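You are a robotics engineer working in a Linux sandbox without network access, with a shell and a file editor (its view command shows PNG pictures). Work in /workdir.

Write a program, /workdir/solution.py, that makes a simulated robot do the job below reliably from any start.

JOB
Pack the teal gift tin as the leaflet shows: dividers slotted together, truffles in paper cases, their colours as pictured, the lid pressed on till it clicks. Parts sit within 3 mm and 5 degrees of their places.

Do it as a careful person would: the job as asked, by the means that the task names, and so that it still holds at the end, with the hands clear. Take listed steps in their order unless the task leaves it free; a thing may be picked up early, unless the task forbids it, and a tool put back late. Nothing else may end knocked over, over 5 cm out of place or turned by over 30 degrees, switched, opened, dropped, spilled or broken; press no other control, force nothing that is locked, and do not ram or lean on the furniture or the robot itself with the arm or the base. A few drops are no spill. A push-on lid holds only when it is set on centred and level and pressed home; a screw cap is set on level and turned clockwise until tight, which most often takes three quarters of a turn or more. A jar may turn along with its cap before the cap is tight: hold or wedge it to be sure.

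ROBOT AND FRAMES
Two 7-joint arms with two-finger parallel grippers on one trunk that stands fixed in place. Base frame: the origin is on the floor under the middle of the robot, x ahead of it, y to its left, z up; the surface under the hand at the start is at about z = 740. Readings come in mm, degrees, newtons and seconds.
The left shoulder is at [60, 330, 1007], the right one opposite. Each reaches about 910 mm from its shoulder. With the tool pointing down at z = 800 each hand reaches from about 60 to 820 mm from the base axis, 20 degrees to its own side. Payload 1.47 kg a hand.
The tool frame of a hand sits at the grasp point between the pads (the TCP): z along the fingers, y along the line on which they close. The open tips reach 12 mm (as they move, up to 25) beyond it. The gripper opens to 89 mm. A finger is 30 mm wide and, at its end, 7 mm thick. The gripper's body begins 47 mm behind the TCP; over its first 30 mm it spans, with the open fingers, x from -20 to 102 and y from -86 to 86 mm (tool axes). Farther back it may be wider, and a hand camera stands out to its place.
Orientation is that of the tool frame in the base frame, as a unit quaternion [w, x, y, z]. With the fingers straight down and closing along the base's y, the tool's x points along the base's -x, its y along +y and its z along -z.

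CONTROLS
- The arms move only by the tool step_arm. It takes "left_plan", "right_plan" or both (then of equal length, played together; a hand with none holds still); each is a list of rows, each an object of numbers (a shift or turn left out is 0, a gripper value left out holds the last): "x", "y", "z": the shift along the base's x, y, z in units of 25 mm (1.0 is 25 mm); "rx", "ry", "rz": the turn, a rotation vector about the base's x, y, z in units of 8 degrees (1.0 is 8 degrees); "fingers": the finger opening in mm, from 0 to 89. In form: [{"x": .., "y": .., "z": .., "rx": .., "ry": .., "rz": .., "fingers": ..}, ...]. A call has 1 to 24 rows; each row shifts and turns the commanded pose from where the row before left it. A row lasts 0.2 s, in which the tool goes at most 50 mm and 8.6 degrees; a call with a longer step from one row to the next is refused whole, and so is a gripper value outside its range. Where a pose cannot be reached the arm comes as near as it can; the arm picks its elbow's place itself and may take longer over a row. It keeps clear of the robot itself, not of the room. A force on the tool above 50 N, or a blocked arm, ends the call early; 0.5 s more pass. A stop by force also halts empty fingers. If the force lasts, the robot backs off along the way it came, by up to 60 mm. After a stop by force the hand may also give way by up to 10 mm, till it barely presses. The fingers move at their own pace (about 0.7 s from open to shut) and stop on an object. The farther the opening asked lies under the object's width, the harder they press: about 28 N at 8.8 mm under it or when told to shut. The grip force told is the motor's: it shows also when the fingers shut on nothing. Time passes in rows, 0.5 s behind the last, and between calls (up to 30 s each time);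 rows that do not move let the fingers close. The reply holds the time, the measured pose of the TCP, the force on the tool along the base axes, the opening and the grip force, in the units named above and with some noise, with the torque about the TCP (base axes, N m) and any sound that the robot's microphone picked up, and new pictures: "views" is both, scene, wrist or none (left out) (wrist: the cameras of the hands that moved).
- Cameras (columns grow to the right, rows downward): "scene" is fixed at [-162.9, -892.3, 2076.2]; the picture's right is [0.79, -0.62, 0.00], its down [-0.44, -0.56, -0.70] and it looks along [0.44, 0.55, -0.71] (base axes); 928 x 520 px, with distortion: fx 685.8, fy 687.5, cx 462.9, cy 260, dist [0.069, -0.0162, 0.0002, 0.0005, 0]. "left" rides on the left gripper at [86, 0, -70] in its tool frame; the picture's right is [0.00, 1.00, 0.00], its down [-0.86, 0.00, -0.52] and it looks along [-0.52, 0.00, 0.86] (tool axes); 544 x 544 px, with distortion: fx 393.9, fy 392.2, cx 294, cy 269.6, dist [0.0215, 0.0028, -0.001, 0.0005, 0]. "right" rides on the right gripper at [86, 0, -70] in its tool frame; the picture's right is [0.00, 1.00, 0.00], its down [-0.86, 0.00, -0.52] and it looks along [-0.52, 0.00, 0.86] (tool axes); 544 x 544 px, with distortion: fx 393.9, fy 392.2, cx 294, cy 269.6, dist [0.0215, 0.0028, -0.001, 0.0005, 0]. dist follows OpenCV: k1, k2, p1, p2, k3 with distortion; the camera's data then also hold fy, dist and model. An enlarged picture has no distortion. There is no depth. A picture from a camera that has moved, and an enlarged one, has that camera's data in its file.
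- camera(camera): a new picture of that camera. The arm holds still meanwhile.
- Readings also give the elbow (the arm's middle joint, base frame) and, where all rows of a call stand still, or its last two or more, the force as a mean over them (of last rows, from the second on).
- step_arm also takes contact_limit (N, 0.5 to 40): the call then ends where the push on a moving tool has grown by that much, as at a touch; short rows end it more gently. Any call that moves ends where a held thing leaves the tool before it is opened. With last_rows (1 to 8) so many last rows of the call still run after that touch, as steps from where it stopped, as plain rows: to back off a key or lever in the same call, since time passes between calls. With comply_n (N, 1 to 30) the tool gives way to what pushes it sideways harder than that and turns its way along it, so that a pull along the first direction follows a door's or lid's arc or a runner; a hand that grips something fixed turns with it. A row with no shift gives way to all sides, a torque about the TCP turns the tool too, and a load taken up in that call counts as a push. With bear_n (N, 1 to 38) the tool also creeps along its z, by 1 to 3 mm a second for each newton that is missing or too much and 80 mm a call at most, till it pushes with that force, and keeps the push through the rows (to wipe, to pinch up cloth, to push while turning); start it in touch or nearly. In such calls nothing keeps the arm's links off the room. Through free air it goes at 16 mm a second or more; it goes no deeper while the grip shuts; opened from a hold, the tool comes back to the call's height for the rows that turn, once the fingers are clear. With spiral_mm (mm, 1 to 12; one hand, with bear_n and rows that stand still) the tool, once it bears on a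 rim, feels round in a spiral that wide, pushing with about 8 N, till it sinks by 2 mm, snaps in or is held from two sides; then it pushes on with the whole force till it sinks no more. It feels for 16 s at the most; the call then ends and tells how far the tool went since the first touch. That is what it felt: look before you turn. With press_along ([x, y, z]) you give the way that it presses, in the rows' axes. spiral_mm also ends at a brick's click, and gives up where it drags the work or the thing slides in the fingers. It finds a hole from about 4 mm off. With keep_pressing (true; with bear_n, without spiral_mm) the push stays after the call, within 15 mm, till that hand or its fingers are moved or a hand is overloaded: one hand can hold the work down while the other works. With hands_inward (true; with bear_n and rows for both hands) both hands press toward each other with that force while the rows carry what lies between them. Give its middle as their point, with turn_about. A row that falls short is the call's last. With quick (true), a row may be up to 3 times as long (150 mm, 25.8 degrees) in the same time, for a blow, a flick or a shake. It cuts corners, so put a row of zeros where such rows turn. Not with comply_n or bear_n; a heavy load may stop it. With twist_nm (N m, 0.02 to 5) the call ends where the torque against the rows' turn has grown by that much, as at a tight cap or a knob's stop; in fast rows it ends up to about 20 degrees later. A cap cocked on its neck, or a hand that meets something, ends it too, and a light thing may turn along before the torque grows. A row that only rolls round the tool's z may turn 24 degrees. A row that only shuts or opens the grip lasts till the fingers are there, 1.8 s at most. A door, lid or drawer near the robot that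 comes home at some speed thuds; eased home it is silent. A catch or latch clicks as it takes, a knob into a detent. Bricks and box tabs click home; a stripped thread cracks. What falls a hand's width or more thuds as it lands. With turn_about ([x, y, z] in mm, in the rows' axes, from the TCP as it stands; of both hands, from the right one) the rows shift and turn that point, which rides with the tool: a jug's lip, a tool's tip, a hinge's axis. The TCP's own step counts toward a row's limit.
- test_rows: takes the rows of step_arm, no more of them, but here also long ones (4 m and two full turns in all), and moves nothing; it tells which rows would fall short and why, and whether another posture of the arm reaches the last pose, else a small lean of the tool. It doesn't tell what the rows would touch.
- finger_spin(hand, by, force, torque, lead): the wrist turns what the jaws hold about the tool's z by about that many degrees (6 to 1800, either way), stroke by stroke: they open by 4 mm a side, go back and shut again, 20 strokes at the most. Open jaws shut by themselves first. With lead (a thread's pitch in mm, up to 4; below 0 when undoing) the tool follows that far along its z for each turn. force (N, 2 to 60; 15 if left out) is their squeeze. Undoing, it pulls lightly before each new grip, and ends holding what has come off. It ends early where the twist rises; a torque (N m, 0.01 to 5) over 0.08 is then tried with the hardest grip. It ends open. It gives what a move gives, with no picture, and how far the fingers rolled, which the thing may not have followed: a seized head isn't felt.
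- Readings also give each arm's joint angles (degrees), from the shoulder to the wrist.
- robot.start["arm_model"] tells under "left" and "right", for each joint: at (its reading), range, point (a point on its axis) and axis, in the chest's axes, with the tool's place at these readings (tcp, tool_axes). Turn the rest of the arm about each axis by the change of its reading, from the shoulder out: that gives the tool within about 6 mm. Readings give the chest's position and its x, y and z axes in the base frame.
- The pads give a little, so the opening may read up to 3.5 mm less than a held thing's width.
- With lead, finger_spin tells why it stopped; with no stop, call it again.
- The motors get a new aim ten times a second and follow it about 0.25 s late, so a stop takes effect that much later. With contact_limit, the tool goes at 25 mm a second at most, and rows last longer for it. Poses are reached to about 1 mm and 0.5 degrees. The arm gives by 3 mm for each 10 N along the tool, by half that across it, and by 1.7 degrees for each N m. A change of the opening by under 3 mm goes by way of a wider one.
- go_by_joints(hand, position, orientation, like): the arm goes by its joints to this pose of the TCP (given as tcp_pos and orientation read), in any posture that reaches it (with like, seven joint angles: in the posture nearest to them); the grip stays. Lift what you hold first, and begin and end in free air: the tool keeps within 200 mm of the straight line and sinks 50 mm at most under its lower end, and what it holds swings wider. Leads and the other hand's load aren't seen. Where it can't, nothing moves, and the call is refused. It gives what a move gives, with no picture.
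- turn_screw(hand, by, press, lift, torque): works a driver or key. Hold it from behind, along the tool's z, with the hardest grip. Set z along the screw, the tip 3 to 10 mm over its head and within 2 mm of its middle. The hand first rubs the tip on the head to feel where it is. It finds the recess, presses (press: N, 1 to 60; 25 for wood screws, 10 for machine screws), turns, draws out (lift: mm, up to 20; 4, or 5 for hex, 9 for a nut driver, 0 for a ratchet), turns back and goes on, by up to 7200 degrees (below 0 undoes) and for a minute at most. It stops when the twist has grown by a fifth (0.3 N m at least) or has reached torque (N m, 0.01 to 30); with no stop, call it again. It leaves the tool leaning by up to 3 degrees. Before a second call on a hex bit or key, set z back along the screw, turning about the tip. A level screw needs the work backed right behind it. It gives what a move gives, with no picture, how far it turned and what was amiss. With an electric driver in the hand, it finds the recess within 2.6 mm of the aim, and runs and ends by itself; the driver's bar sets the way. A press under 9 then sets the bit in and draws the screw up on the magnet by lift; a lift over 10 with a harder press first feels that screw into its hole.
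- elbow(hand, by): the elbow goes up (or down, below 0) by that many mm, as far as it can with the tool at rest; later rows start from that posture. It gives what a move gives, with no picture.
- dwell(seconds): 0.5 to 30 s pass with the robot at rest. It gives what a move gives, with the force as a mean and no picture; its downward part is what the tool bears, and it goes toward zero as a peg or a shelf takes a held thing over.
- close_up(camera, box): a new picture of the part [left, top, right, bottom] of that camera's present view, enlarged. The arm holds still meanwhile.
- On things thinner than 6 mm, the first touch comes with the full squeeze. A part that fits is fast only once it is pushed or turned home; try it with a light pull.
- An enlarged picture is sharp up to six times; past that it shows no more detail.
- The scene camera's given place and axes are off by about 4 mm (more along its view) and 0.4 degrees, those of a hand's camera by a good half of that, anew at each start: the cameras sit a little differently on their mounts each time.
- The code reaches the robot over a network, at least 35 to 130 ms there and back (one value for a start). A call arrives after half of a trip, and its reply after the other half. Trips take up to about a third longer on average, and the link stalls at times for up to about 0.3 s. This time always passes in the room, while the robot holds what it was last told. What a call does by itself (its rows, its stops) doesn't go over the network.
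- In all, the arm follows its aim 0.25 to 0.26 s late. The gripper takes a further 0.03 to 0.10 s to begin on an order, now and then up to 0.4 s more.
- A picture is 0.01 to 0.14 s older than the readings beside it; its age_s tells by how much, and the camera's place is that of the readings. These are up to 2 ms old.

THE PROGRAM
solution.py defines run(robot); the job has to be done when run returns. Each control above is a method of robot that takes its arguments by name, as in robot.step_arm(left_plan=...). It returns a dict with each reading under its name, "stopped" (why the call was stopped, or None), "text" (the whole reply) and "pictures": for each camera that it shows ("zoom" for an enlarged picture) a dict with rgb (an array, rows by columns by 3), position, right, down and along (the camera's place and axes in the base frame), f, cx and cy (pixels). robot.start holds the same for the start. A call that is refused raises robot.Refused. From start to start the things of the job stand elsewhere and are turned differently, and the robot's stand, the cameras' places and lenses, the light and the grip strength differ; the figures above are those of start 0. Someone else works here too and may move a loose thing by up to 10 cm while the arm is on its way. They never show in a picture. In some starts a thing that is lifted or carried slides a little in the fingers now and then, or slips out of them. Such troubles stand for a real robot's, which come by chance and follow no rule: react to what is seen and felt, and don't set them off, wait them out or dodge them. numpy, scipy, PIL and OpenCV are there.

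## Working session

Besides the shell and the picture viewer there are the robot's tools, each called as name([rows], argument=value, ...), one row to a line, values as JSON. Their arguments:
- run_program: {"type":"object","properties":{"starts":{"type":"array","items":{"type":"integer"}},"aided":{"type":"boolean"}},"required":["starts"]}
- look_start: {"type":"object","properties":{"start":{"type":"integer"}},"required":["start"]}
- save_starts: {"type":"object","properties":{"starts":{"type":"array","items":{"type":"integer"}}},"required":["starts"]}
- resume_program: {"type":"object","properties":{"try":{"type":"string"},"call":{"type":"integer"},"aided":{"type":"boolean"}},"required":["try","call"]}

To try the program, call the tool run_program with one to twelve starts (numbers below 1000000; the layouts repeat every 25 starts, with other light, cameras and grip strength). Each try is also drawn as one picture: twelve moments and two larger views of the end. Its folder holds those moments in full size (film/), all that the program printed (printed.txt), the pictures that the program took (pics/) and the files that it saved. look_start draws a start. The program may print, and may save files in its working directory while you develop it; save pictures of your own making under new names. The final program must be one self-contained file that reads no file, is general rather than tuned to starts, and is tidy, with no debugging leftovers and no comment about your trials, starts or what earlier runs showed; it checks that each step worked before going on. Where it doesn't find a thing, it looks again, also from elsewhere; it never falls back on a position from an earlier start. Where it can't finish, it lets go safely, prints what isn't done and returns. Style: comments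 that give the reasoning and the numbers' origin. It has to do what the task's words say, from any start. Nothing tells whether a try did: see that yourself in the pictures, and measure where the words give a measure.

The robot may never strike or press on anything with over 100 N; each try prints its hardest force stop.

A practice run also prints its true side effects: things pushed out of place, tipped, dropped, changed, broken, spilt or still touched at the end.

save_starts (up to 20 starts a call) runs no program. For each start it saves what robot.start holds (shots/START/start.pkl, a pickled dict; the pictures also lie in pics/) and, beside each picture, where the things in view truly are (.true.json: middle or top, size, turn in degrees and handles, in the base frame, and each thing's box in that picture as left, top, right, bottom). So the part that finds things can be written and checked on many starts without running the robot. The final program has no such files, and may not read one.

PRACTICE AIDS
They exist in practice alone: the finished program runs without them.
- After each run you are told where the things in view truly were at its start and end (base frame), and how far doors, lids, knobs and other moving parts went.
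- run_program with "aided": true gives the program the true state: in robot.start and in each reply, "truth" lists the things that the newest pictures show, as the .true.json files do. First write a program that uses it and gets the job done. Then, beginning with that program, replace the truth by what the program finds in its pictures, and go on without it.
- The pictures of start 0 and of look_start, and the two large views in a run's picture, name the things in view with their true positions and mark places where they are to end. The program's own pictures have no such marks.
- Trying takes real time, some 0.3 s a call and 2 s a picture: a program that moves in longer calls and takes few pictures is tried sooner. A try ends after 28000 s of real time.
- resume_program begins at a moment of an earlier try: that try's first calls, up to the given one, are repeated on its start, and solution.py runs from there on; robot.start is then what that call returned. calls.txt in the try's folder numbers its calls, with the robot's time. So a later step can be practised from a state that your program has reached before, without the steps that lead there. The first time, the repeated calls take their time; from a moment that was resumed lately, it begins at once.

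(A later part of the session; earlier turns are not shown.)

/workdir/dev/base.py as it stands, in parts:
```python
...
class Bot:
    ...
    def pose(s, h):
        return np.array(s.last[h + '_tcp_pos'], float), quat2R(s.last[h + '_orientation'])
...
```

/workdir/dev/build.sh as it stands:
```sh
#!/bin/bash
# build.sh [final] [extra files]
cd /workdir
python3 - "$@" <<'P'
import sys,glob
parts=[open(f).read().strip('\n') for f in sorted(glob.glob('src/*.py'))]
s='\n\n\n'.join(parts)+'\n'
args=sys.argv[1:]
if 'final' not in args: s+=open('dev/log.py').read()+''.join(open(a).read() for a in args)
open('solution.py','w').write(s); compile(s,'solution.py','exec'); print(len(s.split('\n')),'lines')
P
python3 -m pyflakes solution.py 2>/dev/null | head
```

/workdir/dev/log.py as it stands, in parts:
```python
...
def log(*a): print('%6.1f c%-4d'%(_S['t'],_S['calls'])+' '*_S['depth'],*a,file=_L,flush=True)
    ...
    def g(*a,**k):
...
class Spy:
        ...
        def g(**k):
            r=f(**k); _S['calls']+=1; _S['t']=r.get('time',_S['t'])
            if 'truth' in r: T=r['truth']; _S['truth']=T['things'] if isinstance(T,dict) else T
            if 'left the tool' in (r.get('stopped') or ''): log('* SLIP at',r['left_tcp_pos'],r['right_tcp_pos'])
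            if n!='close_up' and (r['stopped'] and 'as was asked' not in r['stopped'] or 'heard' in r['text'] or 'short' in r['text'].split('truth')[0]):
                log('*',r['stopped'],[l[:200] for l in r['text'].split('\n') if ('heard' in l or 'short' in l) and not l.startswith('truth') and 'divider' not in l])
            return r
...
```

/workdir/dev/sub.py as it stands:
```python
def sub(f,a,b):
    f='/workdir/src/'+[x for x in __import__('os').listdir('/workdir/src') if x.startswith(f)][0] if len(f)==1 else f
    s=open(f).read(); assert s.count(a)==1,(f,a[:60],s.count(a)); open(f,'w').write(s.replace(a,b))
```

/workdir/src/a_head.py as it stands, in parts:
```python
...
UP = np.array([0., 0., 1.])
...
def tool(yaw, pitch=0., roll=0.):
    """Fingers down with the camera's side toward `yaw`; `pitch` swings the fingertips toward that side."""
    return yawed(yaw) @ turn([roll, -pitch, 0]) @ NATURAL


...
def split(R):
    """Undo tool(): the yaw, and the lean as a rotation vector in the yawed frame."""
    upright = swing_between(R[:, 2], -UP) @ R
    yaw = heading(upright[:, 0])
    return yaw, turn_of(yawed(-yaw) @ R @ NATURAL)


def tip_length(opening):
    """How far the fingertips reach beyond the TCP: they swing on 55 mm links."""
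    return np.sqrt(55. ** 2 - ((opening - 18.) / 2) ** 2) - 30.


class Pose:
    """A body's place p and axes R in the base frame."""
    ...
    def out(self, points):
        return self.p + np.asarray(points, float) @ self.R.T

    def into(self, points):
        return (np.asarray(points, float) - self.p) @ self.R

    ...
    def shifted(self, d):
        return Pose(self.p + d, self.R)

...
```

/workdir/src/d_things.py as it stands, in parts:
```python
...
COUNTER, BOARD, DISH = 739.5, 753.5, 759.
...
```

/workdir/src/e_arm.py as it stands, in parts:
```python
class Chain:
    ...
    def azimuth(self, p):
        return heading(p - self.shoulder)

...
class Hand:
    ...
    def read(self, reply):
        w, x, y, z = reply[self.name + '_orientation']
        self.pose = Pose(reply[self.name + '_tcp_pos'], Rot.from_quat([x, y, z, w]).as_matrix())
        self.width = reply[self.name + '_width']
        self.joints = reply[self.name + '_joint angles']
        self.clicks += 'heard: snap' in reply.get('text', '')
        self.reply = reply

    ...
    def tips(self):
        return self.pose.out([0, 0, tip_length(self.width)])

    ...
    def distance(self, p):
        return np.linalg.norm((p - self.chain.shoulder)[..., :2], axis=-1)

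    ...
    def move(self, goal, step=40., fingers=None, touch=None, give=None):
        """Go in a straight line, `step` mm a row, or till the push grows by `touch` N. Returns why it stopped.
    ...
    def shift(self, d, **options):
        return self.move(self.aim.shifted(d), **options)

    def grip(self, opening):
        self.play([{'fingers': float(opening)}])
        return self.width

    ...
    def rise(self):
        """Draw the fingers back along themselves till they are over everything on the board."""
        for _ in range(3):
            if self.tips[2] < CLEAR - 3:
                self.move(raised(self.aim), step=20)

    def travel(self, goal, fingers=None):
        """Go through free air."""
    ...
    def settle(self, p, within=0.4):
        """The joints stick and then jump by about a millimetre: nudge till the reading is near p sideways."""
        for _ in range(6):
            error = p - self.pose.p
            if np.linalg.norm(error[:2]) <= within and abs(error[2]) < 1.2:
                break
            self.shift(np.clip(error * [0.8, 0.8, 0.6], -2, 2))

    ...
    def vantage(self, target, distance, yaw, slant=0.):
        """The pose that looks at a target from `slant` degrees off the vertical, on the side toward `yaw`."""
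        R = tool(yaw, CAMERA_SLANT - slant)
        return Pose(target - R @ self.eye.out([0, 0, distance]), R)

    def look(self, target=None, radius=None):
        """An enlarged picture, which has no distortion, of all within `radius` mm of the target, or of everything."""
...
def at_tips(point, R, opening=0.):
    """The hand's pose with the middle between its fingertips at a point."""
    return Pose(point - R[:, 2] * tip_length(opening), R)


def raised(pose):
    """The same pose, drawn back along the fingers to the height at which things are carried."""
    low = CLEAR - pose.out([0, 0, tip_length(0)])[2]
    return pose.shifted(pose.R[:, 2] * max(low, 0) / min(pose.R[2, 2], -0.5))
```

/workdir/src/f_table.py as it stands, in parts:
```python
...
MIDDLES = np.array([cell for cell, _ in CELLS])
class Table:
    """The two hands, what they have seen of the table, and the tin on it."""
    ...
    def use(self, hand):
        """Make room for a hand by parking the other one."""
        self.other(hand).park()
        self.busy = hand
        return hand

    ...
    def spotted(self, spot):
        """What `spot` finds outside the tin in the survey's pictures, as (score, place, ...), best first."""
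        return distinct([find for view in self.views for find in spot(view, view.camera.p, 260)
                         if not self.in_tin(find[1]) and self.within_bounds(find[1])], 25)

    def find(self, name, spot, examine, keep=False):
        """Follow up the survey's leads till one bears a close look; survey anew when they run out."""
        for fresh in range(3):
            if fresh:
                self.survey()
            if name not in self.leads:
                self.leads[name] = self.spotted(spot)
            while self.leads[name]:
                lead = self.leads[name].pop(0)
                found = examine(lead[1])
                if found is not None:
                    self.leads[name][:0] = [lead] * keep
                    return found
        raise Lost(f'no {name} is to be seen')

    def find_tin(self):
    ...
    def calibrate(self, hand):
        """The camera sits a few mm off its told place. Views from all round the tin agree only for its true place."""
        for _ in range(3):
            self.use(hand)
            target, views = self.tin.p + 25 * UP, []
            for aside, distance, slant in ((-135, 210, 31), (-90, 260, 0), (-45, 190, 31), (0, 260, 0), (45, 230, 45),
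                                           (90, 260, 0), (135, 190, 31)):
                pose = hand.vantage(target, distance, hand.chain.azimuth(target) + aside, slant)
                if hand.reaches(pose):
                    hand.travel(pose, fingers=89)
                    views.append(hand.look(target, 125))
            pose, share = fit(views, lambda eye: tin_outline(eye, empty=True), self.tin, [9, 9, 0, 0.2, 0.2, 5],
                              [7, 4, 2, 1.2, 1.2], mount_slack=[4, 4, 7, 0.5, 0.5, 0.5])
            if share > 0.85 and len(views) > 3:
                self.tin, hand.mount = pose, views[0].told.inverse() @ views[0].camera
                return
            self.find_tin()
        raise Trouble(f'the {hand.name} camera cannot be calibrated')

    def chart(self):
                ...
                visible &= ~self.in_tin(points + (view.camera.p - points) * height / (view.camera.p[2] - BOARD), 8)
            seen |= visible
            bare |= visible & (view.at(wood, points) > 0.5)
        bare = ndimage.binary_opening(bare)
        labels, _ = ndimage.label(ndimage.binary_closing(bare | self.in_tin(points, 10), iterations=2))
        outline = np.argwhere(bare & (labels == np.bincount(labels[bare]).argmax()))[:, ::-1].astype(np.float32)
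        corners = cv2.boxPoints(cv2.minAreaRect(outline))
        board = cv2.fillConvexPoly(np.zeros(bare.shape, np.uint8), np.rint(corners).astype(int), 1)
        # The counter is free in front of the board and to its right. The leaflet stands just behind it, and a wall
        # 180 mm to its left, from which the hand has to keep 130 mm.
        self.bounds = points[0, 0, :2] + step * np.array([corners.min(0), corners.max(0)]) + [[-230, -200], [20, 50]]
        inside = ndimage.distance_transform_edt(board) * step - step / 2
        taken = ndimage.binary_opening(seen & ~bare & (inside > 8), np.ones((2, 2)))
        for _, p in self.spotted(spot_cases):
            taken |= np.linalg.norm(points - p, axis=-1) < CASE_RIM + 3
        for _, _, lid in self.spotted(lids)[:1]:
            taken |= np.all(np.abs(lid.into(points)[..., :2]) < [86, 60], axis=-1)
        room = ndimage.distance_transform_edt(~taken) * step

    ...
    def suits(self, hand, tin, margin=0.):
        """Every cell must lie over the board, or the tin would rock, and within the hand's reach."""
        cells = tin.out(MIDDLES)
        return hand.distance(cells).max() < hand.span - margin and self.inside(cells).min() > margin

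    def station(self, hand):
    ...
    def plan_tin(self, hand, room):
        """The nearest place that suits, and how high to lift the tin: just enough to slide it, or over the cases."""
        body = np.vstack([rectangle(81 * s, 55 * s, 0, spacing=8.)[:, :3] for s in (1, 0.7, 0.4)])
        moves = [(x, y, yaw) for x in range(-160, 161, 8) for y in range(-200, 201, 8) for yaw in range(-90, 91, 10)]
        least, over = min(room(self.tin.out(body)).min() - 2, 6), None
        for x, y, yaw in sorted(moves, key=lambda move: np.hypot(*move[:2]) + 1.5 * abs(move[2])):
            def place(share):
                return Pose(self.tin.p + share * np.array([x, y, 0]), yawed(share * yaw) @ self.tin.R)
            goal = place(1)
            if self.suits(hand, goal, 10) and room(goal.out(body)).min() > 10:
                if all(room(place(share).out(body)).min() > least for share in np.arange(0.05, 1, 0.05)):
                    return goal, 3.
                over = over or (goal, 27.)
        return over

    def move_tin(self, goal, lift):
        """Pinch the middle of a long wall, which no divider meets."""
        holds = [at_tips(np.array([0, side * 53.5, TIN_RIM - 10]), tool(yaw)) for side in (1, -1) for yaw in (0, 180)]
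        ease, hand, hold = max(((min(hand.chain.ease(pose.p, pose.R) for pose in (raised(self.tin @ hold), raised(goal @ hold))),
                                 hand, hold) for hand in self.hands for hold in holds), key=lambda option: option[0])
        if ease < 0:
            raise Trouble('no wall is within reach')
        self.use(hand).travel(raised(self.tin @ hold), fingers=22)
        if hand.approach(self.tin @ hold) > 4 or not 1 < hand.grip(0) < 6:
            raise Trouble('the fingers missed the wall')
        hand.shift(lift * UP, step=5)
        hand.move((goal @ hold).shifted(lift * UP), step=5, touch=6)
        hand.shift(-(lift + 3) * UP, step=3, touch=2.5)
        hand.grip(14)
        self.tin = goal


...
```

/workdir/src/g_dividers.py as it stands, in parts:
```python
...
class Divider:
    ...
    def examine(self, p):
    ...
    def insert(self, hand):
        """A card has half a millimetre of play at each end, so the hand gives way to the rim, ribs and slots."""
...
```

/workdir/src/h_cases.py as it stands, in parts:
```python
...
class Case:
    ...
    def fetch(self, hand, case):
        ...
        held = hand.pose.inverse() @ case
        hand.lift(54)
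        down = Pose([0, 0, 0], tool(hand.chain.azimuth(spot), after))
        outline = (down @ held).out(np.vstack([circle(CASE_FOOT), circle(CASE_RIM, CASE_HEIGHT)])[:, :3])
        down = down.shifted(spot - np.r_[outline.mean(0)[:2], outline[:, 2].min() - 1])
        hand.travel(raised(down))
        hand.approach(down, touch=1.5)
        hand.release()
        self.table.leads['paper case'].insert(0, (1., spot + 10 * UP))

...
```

View /workdir/v/a.png

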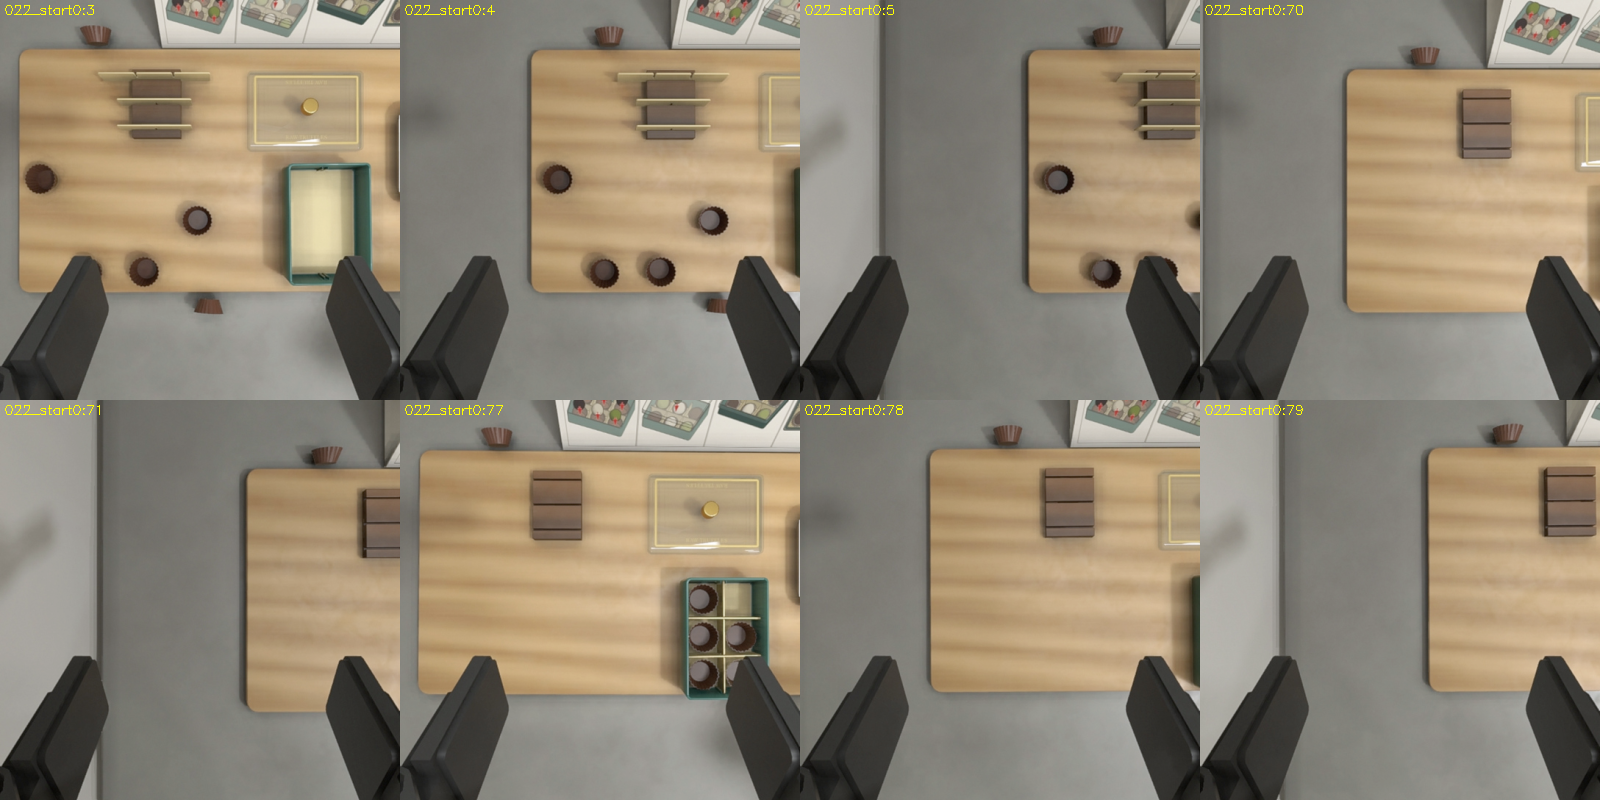

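```bash
cd /workdir && python3 - <<'E'
exec(open('dev/sub.py').read())
sub('f',"""            if name not in self.leads:
                self.leads[name] = self.spotted(spot)
            while self.leads[name]:
                lead = self.leads[name].pop(0)
                found = examine(lead[1])
                if found is not None:
                    self.leads[name][:0] = [lead] * keep
                    return found
""","""            if name not in self.leads:
                self.leads[name] = self.spotted(spot)
            leads = self.leads[name]
            while leads:
                lead = leads.pop(0)
                found = examine(lead[1])
                if found is not None:
                    leads[:0] = [lead] * keep
                    return found
""")
sub('h',"self.table.leads['paper case'].insert(0, (1., spot + 10 * UP))","self.table.leads.setdefault('paper case', []).insert(0, (1., spot + 10 * UP))")
sub('f',"""        for _ in range(3):
            self.use(hand)
            target""","""        for enough in (0.85, 0.75, 0.6):
            self.use(hand)
            target""")
sub('f',"""self.tin, [9, 9, 0, 0.2, 0.2, 5],
                              [7, 4, 2, 1.2, 1.2], mount_slack=[4, 4, 7, 0.5, 0.5, 0.5])
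            if share > 0.85 and""","""self.tin, [9, 9, 0.2, 0.4, 0.4, 5],
                              [7, 4, 2, 1.2, 1.2], mount_slack=[4, 4, 7, 0.5, 0.5, 0.5])
            if share > enough and""")
sub('f',"""        # The counter is free in front of the board and to its right. The leaflet stands just behind it, and a wall
        # 180 mm to its left, from which the hand has to keep 130 mm.
        self.bounds = points[0, 0, :2] + step * np.array([corners.min(0), corners.max(0)]) + [[-230, -200], [20, 50]]""",
"""        # The counter is free in front of the board and to its right. Walls stand some 180 mm behind it and to its
        # left, from which the hand has to keep 130 mm.
        self.bounds = points[0, 0, :2] + step * np.array([corners.min(0), corners.max(0)]) + [[-230, -200], [50, 50]]""")
sub('f','''        """Every cell must lie over the board, or the tin would rock, and within the hand's reach."""
        cells = tin.out(MIDDLES)
        return hand.distance(cells).max() < hand.span - margin and self.inside(cells).min() > margin
''','''        """The tin must stand on the board, as it tilts where it overhangs, with every cell within the hand's reach."""
        return (hand.distance(tin.out(MIDDLES)).max() < hand.span - margin
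                and self.inside(tin.out(MIDDLES * [1.35, 1.7, 0])).min() > margin)
''')
sub('f',"""                    return goal, 3.
                over = over or (goal, 27.)""","""                    return goal, 10.
                over = over or (goal, 30.)""")
sub('f',"how high to lift the tin: just enough to slide it, or over the cases.","how high to lift the tin: clear of the board's edge, or over the cases.")
sub('f',"hand.shift(-(lift + 3) * UP, step=3, touch=2.5)","hand.shift(-(lift + 2) * UP, step=3, touch=2.5)")
E
cat src/g_dividers.py src/j_lid.py
```

```text
PINCH = 9.                                  # the fingertips go this far down a card
OFF_MIDDLE = {LONG: 0., SHORT: 24.}         # a short card is held beside its slot, so the fingers miss the long one


def pinched(length):
    """A card's pose in the frame of the hand that pinches it."""
    return Pose([OFF_MIDDLE[length], 0, tip_length(0) + CARD_HEIGHT / 2 - PINCH], NATURAL)


def both_ways(pose):
    return [pose, pose @ Pose([0, 0, 0], yawed(180))]


def holds_card(hand):
    return 0.8 < hand.width < 3.5


def holders(view, near, half):
    score, pose = spot_holder(view, near, half - 40)
    return [(score, pose.p)] if score > 0.45 else []


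class Divider:
    """A step: one card goes into the tin. The long one slides into the end ribs, a short one onto its slot."""

    def __init__(self, table, name, length, x, yaw):
        self.table, self.name, self.length = table, name, length
        self.place = Pose([x, 0, TIN_FLOOR + CARD_HEIGHT / 2], yawed(yaw))
        self.card, self.inserted, self.flush, self.skew_limit = None, False, False, 2.

    @property
    def seat(self):
        return self.table.tin @ self.place

    def done(self, view):
        pose, share = spot_standing(view, self.seat.p, self.length, 4, self.seat.yaw + np.arange(-20, 20.1, 0.8))
        self.card = pose if share > 0.5 else None
        if self.flush and (self.card is None or abs(self.skew) < self.skew_limit):
            self.skew_limit = 3.5
            return True
        return False

    @property
    def skew(self):
        return wrap(self.card.yaw - self.seat.yaw, 180)

    def work(self):
        if self.card is None and not self.inserted:
            self.insert(self.take())
        elif not self.flush:
            self.press(self.table.station(self.table.busy))
        else:
            self.straighten(self.table.station(self.table.busy))

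    def examine(self, p):
        hand = self.table.station(self.table.nearest(p)[0])
        view = hand.look_down(p, 250, 120)
        score, holder = spot_holder(view, p, 30)
        if score > 0.5:
            card, share = spot_standing(view, holder.p + 5.5 * UP, self.length, 42, holder.yaw + np.arange(-6, 6.1, 0.6))
            if share > 0.7:
                return hand, card

    def take(self):
        """Pinch the card in its holder. To reach a far one the hand leans about the card's length."""
        hand, card = self.table.find('divider', holders, self.examine, keep=True)
        side = np.sign(card.into(hand.chain.shoulder)[1])
        top = Pose([0, 0, CARD_HEIGHT / 2 - PINCH], np.eye(3))
        grasps = [way @ pinched(self.length).inverse() for lean in range(0, 28, 2) for way in both_ways(
            card @ top @ Pose([0, 0, 0], turn([-side * lean, 0, 0])) @ top.inverse())]
        grasp = next((grasp for grasp in grasps if hand.reaches(grasp, raised(grasp), grasp.shifted(15 * UP))), None)
        if grasp is None:
            raise Trouble('the holder is out of reach')
        hand.travel(raised(grasp), fingers=14)
        if hand.approach(grasp, PINCH + 4) < 3:
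            hand.grip(0)
        if not holds_card(hand):
            hand.release(14)
            raise Trouble('the fingers missed the card')
        hand.lift(10)
        return hand

    def watch(self, hand, held):
        """The hand's own camera sees the card edge on, so the other one tells how it sits in the fingers.

        It looks from 60 degrees off the vertical, to have the teal wall behind the card and not the card-like floor.
        """
        viewer, card = self.table.other(hand), hand.pose @ held
        away = hand.chain.azimuth(card.p)
        for aside in (0, 15, -15, 30, -30, 45, -45):
            for yaw in (card.yaw + aside + 90, card.yaw + aside - 90):
                pose = viewer.vantage(card.p, 265, yaw, 60)
                if abs(wrap(yaw - away)) < 120 and viewer.reaches(pose):
                    viewer.travel(pose, fingers=89)
                    view = viewer.look(card.p - 15 * UP, 115)
                    fit([view], tin_outline, self.table.tin, np.zeros(6), [3, 1.5], mount_slack=[1, 1, 1, 0, 0, 0])
                    card, share = spot_held(view, card, self.length, hand.pose)
                    viewer.park()
                    return hand.pose.inverse() @ card if share > 0.35 else held
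        return held

    def insert(self, hand):
        """A card has half a millimetre of play at each end, so the hand gives way to the rim, ribs and slots."""
        held, drop = pinched(self.length), TIN_RIM - TIN_FLOOR
        for bias in (0, 0, 0.8, -0.8, 0, 1.5, -1.5, 0):
            def goal():
                return min((way @ held.inverse() for way in both_ways(self.seat.nudged([bias, 0, 0, 0, 0, 0]))),
                           key=lambda pose: abs(wrap(pose.yaw - hand.chain.azimuth(pose.p) - 3)))
            hand.travel(goal().shifted((drop + 32) * UP))
            hand.check(holds_card(hand))
            if not self.table.follow_tin(hand)[0]:
                continue
            held = self.watch(hand, held)
            hand.move(goal().shifted((drop + 20) * UP))
            if hand.approach(goal().shifted((drop + 3) * UP), 0.) < 2:
                hand.shift(-(drop + 3) * UP, step=3, touch=7, give=1)
            missing = hand.pose.p[2] - goal().p[2]
            if missing < (19 if self.length == LONG else 15):       # ribs or slot have it; the rest is pressed home
                hand.release()
                self.inserted = True
                return
            hand.shift((drop + 10 - missing) * UP, step=5)
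        raise Trouble('the card will not go in')

    def press(self, hand):
        """Press on both halves with shut fingers; where they stop tells whether the card is down."""
        reach, stops = (52 if self.length == LONG else 26), []
        R = tool(hand.outward(self.seat.p, (self.seat.yaw + 90, self.seat.yaw - 90))[0])
        hand.travel(raised(at_tips(self.seat.out([reach, 0, 0]), R)), fingers=0)
        if not self.table.follow_tin(hand)[0]:
            return
        for x in (reach, -reach):
            goal = at_tips(self.seat.out([x, 0, CARD_HEIGHT / 2]), R)
            hand.move(goal.shifted(28 * UP))
            hand.move(goal.shifted(-4 * UP), step=3, touch=7)
            stops.append(hand.pose.p[2] - goal.p[2])
            hand.shift((28 - stops[-1]) * UP)
        self.inserted, self.flush = max(stops) > -2.5, np.abs(stops).max() < 1.8

    def straighten(self, hand):
        """Nothing but its slot holds a short card, so it can swivel. A pinch brings it into line with the pads."""
        way = min(both_ways(self.seat), key=lambda way: abs(wrap(way.yaw - hand.chain.azimuth(way.p))))
        grasp = at_tips(way.out([-28, 0, CARD_HEIGHT / 2 - 5]), tool(way.yaw))
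        hand.travel(raised(grasp), fingers=min(10 + 1.6 * abs(self.skew), 34))
        if self.table.follow_tin(hand)[0] and hand.approach(grasp, 7) < 2:
            hand.settle(grasp.p)
            hand.grip(0)
            hand.release(8)
class Lid:
    """The last step: the lid is taken by its knob, set on level and pressed till it clicks."""

    name = 'the lid'
    PRESS = 28.                             # N; it clicks at about 18

    def __init__(self, table):
        self.table, self.lid, self.clicks, self.presses = table, None, None, 0

    @property
    def seat(self):
        return self.table.tin @ Pose(LID_SEAT * UP, np.eye(3))

    def heard(self):
        return sum(hand.clicks for hand in self.table.hands)

    def covers(self, view):
        """Whether the lid is on the tin; it is not looked for there before it has been taken up."""
        self.lid = None
        if self.clicks is not None:
            lid, share = spot_lid(view, self.seat.p, self.seat.p[2], 20)
            self.lid = lid if share > 0.5 else None
        return self.lid is not None

    def centred(self):
        return np.linalg.norm(self.lid.p - self.seat.p) < 2.5 and abs(wrap(self.lid.yaw - self.seat.yaw, 180)) < 2

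    def done(self, view):
        return self.covers(view) and self.centred() and self.heard() > self.clicks

    def work(self):
        if self.lid is not None and self.centred() and self.presses < 2:
            self.press(self.table.station(self.table.busy))
        elif self.lid is not None:
            self.put(*self.take(self.table.station(self.table.busy), self.lid))
        else:
            self.put(*self.take(*self.table.find('lid', lids, self.examine, keep=True)))

    def examine(self, p):
        hand = self.table.station(self.table.nearest(p)[0])
        lid, share = spot_lid(hand.look_down(p, 250, 135), p, BOARD, 30)
        if share > 0.5:
            return hand, lid

    def take(self, hand, lid):
        grasp = next(pitched_grasps(hand, lid.out([0, 0, KNOB_TOP - 11]), 22), None)
        if grasp is None:
            raise Trouble('the lid is out of reach')
        hand.travel(raised(grasp), fingers=40)
        if hand.approach(grasp, 16) < 3:
            hand.grip(0)
        if not 18 < hand.width < 25:
            hand.release(40)
            raise Trouble('the fingers missed the knob')
        held = hand.pose.inverse() @ lid
        self.clicks, self.presses = self.heard(), 0
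        hand.lift(36)
        return hand, held

    def put(self, hand, held):
        for _ in range(5):
            def goal():
                return max((way @ held.inverse() for way in both_ways(self.seat)),
                           key=lambda pose: hand.chain.ease(pose.p, pose.R))
            hand.travel(goal().shifted(30 * UP))
            hand.check(hand.width > 18)
            steady, view = self.table.follow_tin(hand)
            lid, share = fit([view], lid_outline, hand.pose @ held, [3, 3, 3, 3, 3, 3], [5, 3, 1.5, 1.2])
            if share > 0.5:
                held = hand.pose.inverse() @ lid
            if steady:
                hand.move(goal().shifted(20 * UP))
                missing = hand.approach(goal(), 14, touch=3)
                if missing < 4:
                    hand.shift(-14 * UP, step=2, touch=self.PRESS)
                    hand.release()
                    return
                hand.shift(15 * UP)
        raise Trouble('the lid will not go on')

    def press(self, hand):
        self.presses += 1
        knob = at_tips(self.seat.out([0, 0, KNOB_TOP]), tool(hand.chain.azimuth(self.seat.p)))
        hand.travel(raised(knob), fingers=0)
        if self.table.follow_tin(hand)[0]:
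            hand.move(knob.shifted(-14 * UP), step=2, touch=self.PRESS + 4 * self.presses)
            hand.shift(15 * UP)
```

```bash
cd /workdir; cat dev/x_tr.py dev/t_res.py; python3 dev/t_drop.py 022 | cut -c1-170
```

```text
def _run(robot):
    table=Table(robot); h=table.right; rng=np.random.default_rng(int(h.pose.p[0]*1000)%977)
    h.travel(h.vantage(np.array([600,-200,BOARD]),430,0)); v=h.look()
    trs=[np.array(t['centre']) for t in _S['truth'] if 'truffle' in t['name']]
    def truth(p,name):
        t=min([t for t in _S['truth'] if name in t['name']],key=lambda t:np.linalg.norm(t['centre']-p)); return np.array(t['centre']),t['tilt'],t['name'][:3]
    for p0 in trs:
      p=p0
      for name,depth,op in [('A',2,35),('B',2,38),('C',0,35),('D',-2,35),('E',2,46),('F',-1,38)]*2:
        R=tool(h.chain.azimuth(p)+rng.uniform(-40,40)); g=at_tips(p-depth*UP,R,31)
        h.travel(raised(g),fingers=42); h.move(g.shifted(6*UP),step=15); h.move(g,step=3)
        w=h.grip(28.5); f=h.squeeze; held=h.pose.into(p)*[1,0,1]
        aim=p0+(15+depth)*UP; g=Pose(aim-R@held,R); h.move(g.shifted(15*UP),step=8); h.move(g,step=5); at=h.pose.out(held); w2=h.width
        h.grip(op); h.shift(20*UP,step=10); h.rise(); h.robot.close_up(camera='right',box=[200,200,400,400]); p,tb,nm=truth(aim,'truffle')
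        log('RES',name,nm,'%.1f %.1f %.0f'%(w,w2,f),*((p-at)@R)[:2].round(1),tb)
import glob,sys,numpy as np,collections
D=collections.defaultdict(list); N=int(sys.argv[2])
for f in glob.glob('/workdir/runs/%s*/log.txt'%sys.argv[1]):
    rows=[l.split('RES')[1].split() for l in open(f) if 'RES' in l]
    for i,a in enumerate(rows):
        if i%N==0 or rows[i-1][-1]=='0': D[a[0]].append([float(x) for x in a[2:]])
for k in sorted(D):
    d=np.array(D[k]); ok=d[:,1]>28.9; e=d[ok]
    print(k,len(d),'held',ok.sum(),'w %.1f f %.1f'%(e[:,1].mean(),e[:,2].mean()),'errors',np.sort(np.linalg.norm(e[:,3:5],axis=1)).round(1)[::-1])
1 1 pis 31.70 p 0. held [ 0  0 27] t 0 wall -1 case0  1.6  1.3 | truffle  0.0 -0.3 case  1.0  0.0 | tin  0.8 -0.0 moved -1.0 -0.3
1 2 coc 31.80 p 0. held [ 1  0 26] t 0 wall  0 case0 -1.5 -0.6 | truffle  0.7 -0.9 case  0.7 -0.9 | tin -1.3  0.7 moved  0.3  0.1
1 3 dar 31.60 p 0. held [ 0  0 26] t 0 wall  1 case0 -0.6  0.1 | truffle  1.6 -0.1 case  1.3  0.8 | tin -1.0  2.4 moved  0.6 -0.2
1 4 dar 31.10 p 0. held [ 1  0 26] t 1 wall -1 case0  0.9  1.7 | truffle  0.7 -0.5 case  0.3  0.4 | tin  1.2  0.4 moved -1.8 -0.6
1 5 coc 30.70 p 0. held [ 2  0 26] t 1 wall  0 case0  0.1  0.3 | truffle  2.6 -0.9 case  1.4 -0.3 | tin  0.1  0.8 moved -1.4  0.2
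1 6 pis 31.70 p 0. held [ 0  0 26] t 1 wall  1 case0  0.6 -0.4 | truffle  0.3  0.5 case  0.6 -0.4 | tin -0.0  0.3 moved -0.4  0.4
10 1 pis 30.80 p 0. held [ 1 -1 25] t 1 wall -1 case0  0.4  1.1 | truffle  0.8 -2.1 case  0.4 -1.2 | tin  1.1 -0.2 moved  0.2 -1.0
10 2 coc 31.50 p 0. held [ 1  0 26] t 1 wall  0 case0 -1.4  0.9 | truffle  0.3 -0.5 case -1.4  0.9 | tin -0.7  0.8 moved  0.9 -0.1
10 3 dar 30.30 p 0. held [ 1  0 26] t 0 wall  1 case0 -2.0  1.4 | truffle  0.2 -0.8 case -0.2  0.1 | tin -0.5  1.5 moved  0.6 -0.4
10 4 dar 30.60 p 0. held [ 1  0 26] t 1 wall -1 case0  1.3  1.5 | truffle  0.4 -1.2 case  0.4 -1.2 | tin  0.7 -0.5 moved -0.7 -0.6
10 5 coc 30.80 p 0. held [ 1  0 25] t 0 wall  0 case0  1.6  0.6 | truffle  0.7  0.2 case  0.7  0.2 | tin  0.4  1.4 moved -0.9 -0.2
10 6 pis 31.50 p 0. held [ 0  0 26] t 0 wall  1 case0  0.8  0.7 | truffle  0.3 -0.6 case  0.8  0.7 | tin  0.7  1.1 moved -0.4 -0.1
12 1 pis 30.50 p 0. held [-1  0 26] t 0 wall -1 case0 -0.0 -1.2 | truffle -0.9  0.9 case -1.9  1.0 | tin  0.0 -0.3 moved -0.4  0.2
12 2 coc 31.30 p 0. held [-1 -1 27] t 1 wall  0 case0 -0.7  1.3 | truffle -1.8  0.4 case -1.8  0.4 | tin -0.6  0.2 moved  1.1 -1.1
12 3 dar 30.60 p 0. held [-2  0 26] t 1 wall  1 case0 -1.1 -0.6 | truffle -2.0  0.5 case -1.0  0.4 | tin  0.1  0.4 moved  0.3 -0.2
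12 4 dar 30.30 p 0. held [-2  0 26] t 0 wall -1 case0  1.1  0.1 | truffle  0.2  1.2 case  0.1  0.2 | tin -0.0  0.1 moved  0.2 -0.4
12 5 coc 31.40 p 0. held [-1 -1 26] t 0 wall  0 case0 -1.0 -1.9 | truffle -1.9  0.2 case -1.0 -1.9 | tin -1.0  0.2 moved  1.4 -1.0
12 6 pis 30.90 p 0. held [-1  0 26] t 0 wall  1 case0  1.2 -1.0 | truffle -1.7  0.2 case -0.7  0.1 | tin  0.2  0.1 moved -0.1 -0.3
14 1 pis 31.60 p 0. held [-1  0 24] t 0 wall -1 case0 -0.6 -0.1 | truffle -0.6 -1.1 case -0.6 -1.1 | tin -0.2 -0.7 moved -0.5 -0.2
14 2 coc 31.60 p 0. held [ 0  0 26] t 0 wall  0 case0 -1.5 -0.5 | truffle -1.5 -0.5 case -2.5 -1.5 | tin -1.3  0.0 moved -0.1  0.0
14 3 dar 31.60 p 0. held [-1  0 26] t 1 wall  1 case0 -1.0  0.3 | truffle -1.1 -0.7 case -1.1 -0.7 | tin -0.8  0.9 moved  0.5  0.1
14 4 dar 31.40 p 0. held [-2  0 26] t 1 wall -1 case0 -0.8 -1.0 | truffle  0.2 -1.1 case  0.2 -2.1 | tin -0.6  0.1 moved -1.0  0.0
14 5 coc 30.20 p 0. held [-2  0 26] t 1 wall  0 case0 -1.4 -0.6 | truffle -1.4  0.4 case -1.4 -0.6 | tin -1.6 -0.3 moved  0.1  1.0
14 6 pis 31.70 p 0. held [-2  0 25] t 0 wall  1 case0 -0.4 -0.7 | truffle -1.3  3.3 case -0.4  2.3 | tin -2.1  2.8 moved  0.7  0.7
2 1 pis 30.90 p 0. held [-1  0 26] t 1 wall -1 case0 -1.7  1.4 | truffle -0.7  0.3 case -1.7  0.4 | tin  1.0 -0.1 moved -0.3 -1.2
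2 2 coc 31.20 p 0. held [-2  0 25] t 1 wall  0 case0  0.5  1.5 | truffle -0.5  0.5 case -0.5  1.5 | tin  0.7  1.1 moved -0.6 -0.9
2 3 dar 30.50 p 0. held [-1  0 27] t 0 wall  1 case0 -0.5  1.4 | truffle -0.5  1.4 case -0.5  1.4 | tin -0.5  1.2 moved  0.9  0.3
2 4 dar 30.70 p 0. held [-1  0 26] t 0 wall -1 case0 -0.2  1.4 | truffle -0.3 -0.6 case -0.3  0.4 | tin -0.1  0.5 moved -0.7 -0.4
2 5 coc 31.70 p 0. held [-1  0 26] t 0 wall  0 case0  0.6  1.6 | truffle -0.4 -0.4 case -0.4  0.6 | tin -0.6  0.7 moved -0.4 -0.1
2 6 pis 30.30 p 0. held [-2  0 26] t 0 wall  1 case0 -1.2  0.2 | truffle -1.2  0.2 case -0.2  1.2 | tin -1.1  0.5 moved  0.5  0.6
3 1 pis 30.20 p 0. held [-2 -1 25] t 1 wall -1 case0  0.8 -0.4 | truffle -1.3  0.3 case -0.3  0.5 | tin -1.0 -0.8 moved  0.4  0.2
3 2 coc 31.70 p 0. held [-1 -1 25] t 1 wall  0 case0 -0.9 -0.7 | truffle -2.3 -4.9 case -1.5 -3.8 | tin -0.8 -1.0 moved  0.3 -0.4
3 3 dar 30.20 p 0. held [-1  0 27] t 1 wall  1 case0  0.4 -0.3 | truffle -2.0  2.4 case -0.8  1.5 | tin -0.1  1.0 moved  0.0 -0.2
3 4 dar 30.20 p 0. held [-1  0 25] t 0 wall -1 case0  0.8 -1.3 | truffle -0.4  0.6 case  0.8 -1.3 | tin -0.7 -1.1 moved  0.6  0.0
3 5 coc 31.30 p 0. held [ 0  0 27] t 2 wall  0 case0 -0.4 -0.9 | truffle -0.5  0.1 case -0.4 -0.9 | tin -0.4 -0.7 moved  0.3 -0.9
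s/022_start3 6 failed
8 1 pis 31.80 p 0. held [-1  0 27] t 1 wall -1 case0 -0.5  0.2 | truffle -0.5 -5.8 case -0.5 -4.8 | tin  0.9 -1.9 moved -0.0 -0.2
8 2 coc 31.70 p 0. held [-1 -1 26] t 1 wall  0 case0  1.0  0.9 | truffle -1.0 -1.1 case  0.0 -1.1 | tin  0.2  0.8 moved -0.3 -0.1
8 3 dar 31.30 p 0. held [-1  0 27] t 0 wall  1 case0 -0.7  1.8 | truffle -0.7  1.8 case -1.7  1.8 | tin -0.3  0.9 moved  0.5 -0.1
8 4 dar 30.90 p 0. held [-1  1 26] t 1 wall -1 case0 -0.3  0.7 | truffle -1.3 -0.3 case -0.3 -0.3 | tin -0.8 -0.3 moved -0.4  0.3
8 5 coc 30.70 p 0. held [-1  0 25] t 1 wall  0 case0 -0.6  1.0 | truffle  0.4 -0.0 case -0.6 -0.0 | tin -0.8  0.9 moved  0.2 -0.1
8 6 pis 30.90 p 0. held [-1  0 26] t 1 wall  1 case0 -0.3  0.9 | truffle -0.3  1.9 case -0.3  2.9 | tin -0.6  3.0 moved -0.0 -0.4
```

```bash
cd /workdir && cat > dev/x_tr.py <<'E'
WAYS=[('A',1.5,13.5,28,None,36.5),('B',1.5,13.5,28,None,46),('C',1.5,13.5,26.5,-.6,36.5),('D',1.5,13.5,28,None,33.3),('E',1.5,13.5,30,None,36.5),('F',1.5,8,28,None,36),('G',1.5,21,28,None,46)]
def _run(robot):
    table=Table(robot); h=table.right; rng=np.random.default_rng(int(robot.start['right_tcp_pos'][0]*1000)%977)
    h.travel(h.vantage(np.array([600,-200,BOARD]),430,0)); v=h.look()
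    trs=[np.array(t['centre']) for t in _S['truth'] if 'truffle' in t['name']]
    def truth(p,name):
        t=min([t for t in _S['truth'] if name in t['name']],key=lambda t:np.linalg.norm(t['centre']-p)); return np.array(t['centre']),t['tilt'],t['name'][:3]
    n=0
    for p0 in trs:
      p=p0
      if h.distance(p)>h.span-10: continue
      for k in range(20):
        n+=1
        if n>70: return
        name,depth,drop,gr,relax,op=WAYS[rng.integers(len(WAYS))]
        R=tool(h.chain.azimuth(p)+rng.uniform(-40,40)); g=at_tips(p+depth*UP,R,31)
        h.travel(raised(g),fingers=42); h.move(g.shifted(6*UP),step=15); h.move(g,step=3); h.settle(g.p,0.7); dz=h.tips[2]-p[2]+tip_length(h.width)-tip_length(31)
        w=h.grip(gr); f=h.reply['right_finger_force']; held=h.pose.into(p)*[1,0,1]
        aim=p0+drop*UP; g=Pose(aim-R@held,R); h.move(g.shifted(10*UP),step=8); h.move(g,step=5); at=h.pose.out(held)
        if relax: h.grip(max(gr+3.05,w+relax)); f=h.reply['right_finger_force']
        w2=h.width if not relax else min(h.width,w+.3) if f>.5 else 0
        h.grip(op); h.shift(20*UP,step=10); h.rise(); h.robot.close_up(camera='right',box=[200,200,400,400]); p,tb,nm=truth(aim,'truffle')
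        log('RES',name,nm,'%.1f %.1f %.1f'%(w,w2-gr,f),*((p-at)@R)[:2].round(1),'%.1f'%dz,tb)
        if tb>2 or np.linalg.norm((p-p0)[:2])>12: break
E
cat > dev/t_res.py <<'E'
import glob,sys,numpy as np,collections
np.set_printoptions(linewidth=200,suppress=True)
D=collections.defaultdict(list)
for f in glob.glob('/workdir/runs/%s*/log.txt'%sys.argv[1]):
    for a in [l.split('RES')[1].split() for l in open(f) if 'RES' in l]: D[a[0]].append([float(x) for x in a[2:]])
for k in sorted(D):
    d=np.array(D[k]); ok=d[:,1]>.5; e=d[ok]
    print(k,len(d),'held',ok.sum(),'w %.1f f %.1f'%(e[:,0].mean(),e[:,2].mean()),'rms',np.sqrt((np.clip(e[:,3:5],-4,4)**2).mean(0)).round(2),'tilted',(e[:,-1]>2).sum(),'worst',np.sort(np.linalg.norm(e[:,3:5],axis=1)).round(1)[::-1][:14])
E
dev/build.sh dev/x_tr.py
```

```text
1696 lines
```

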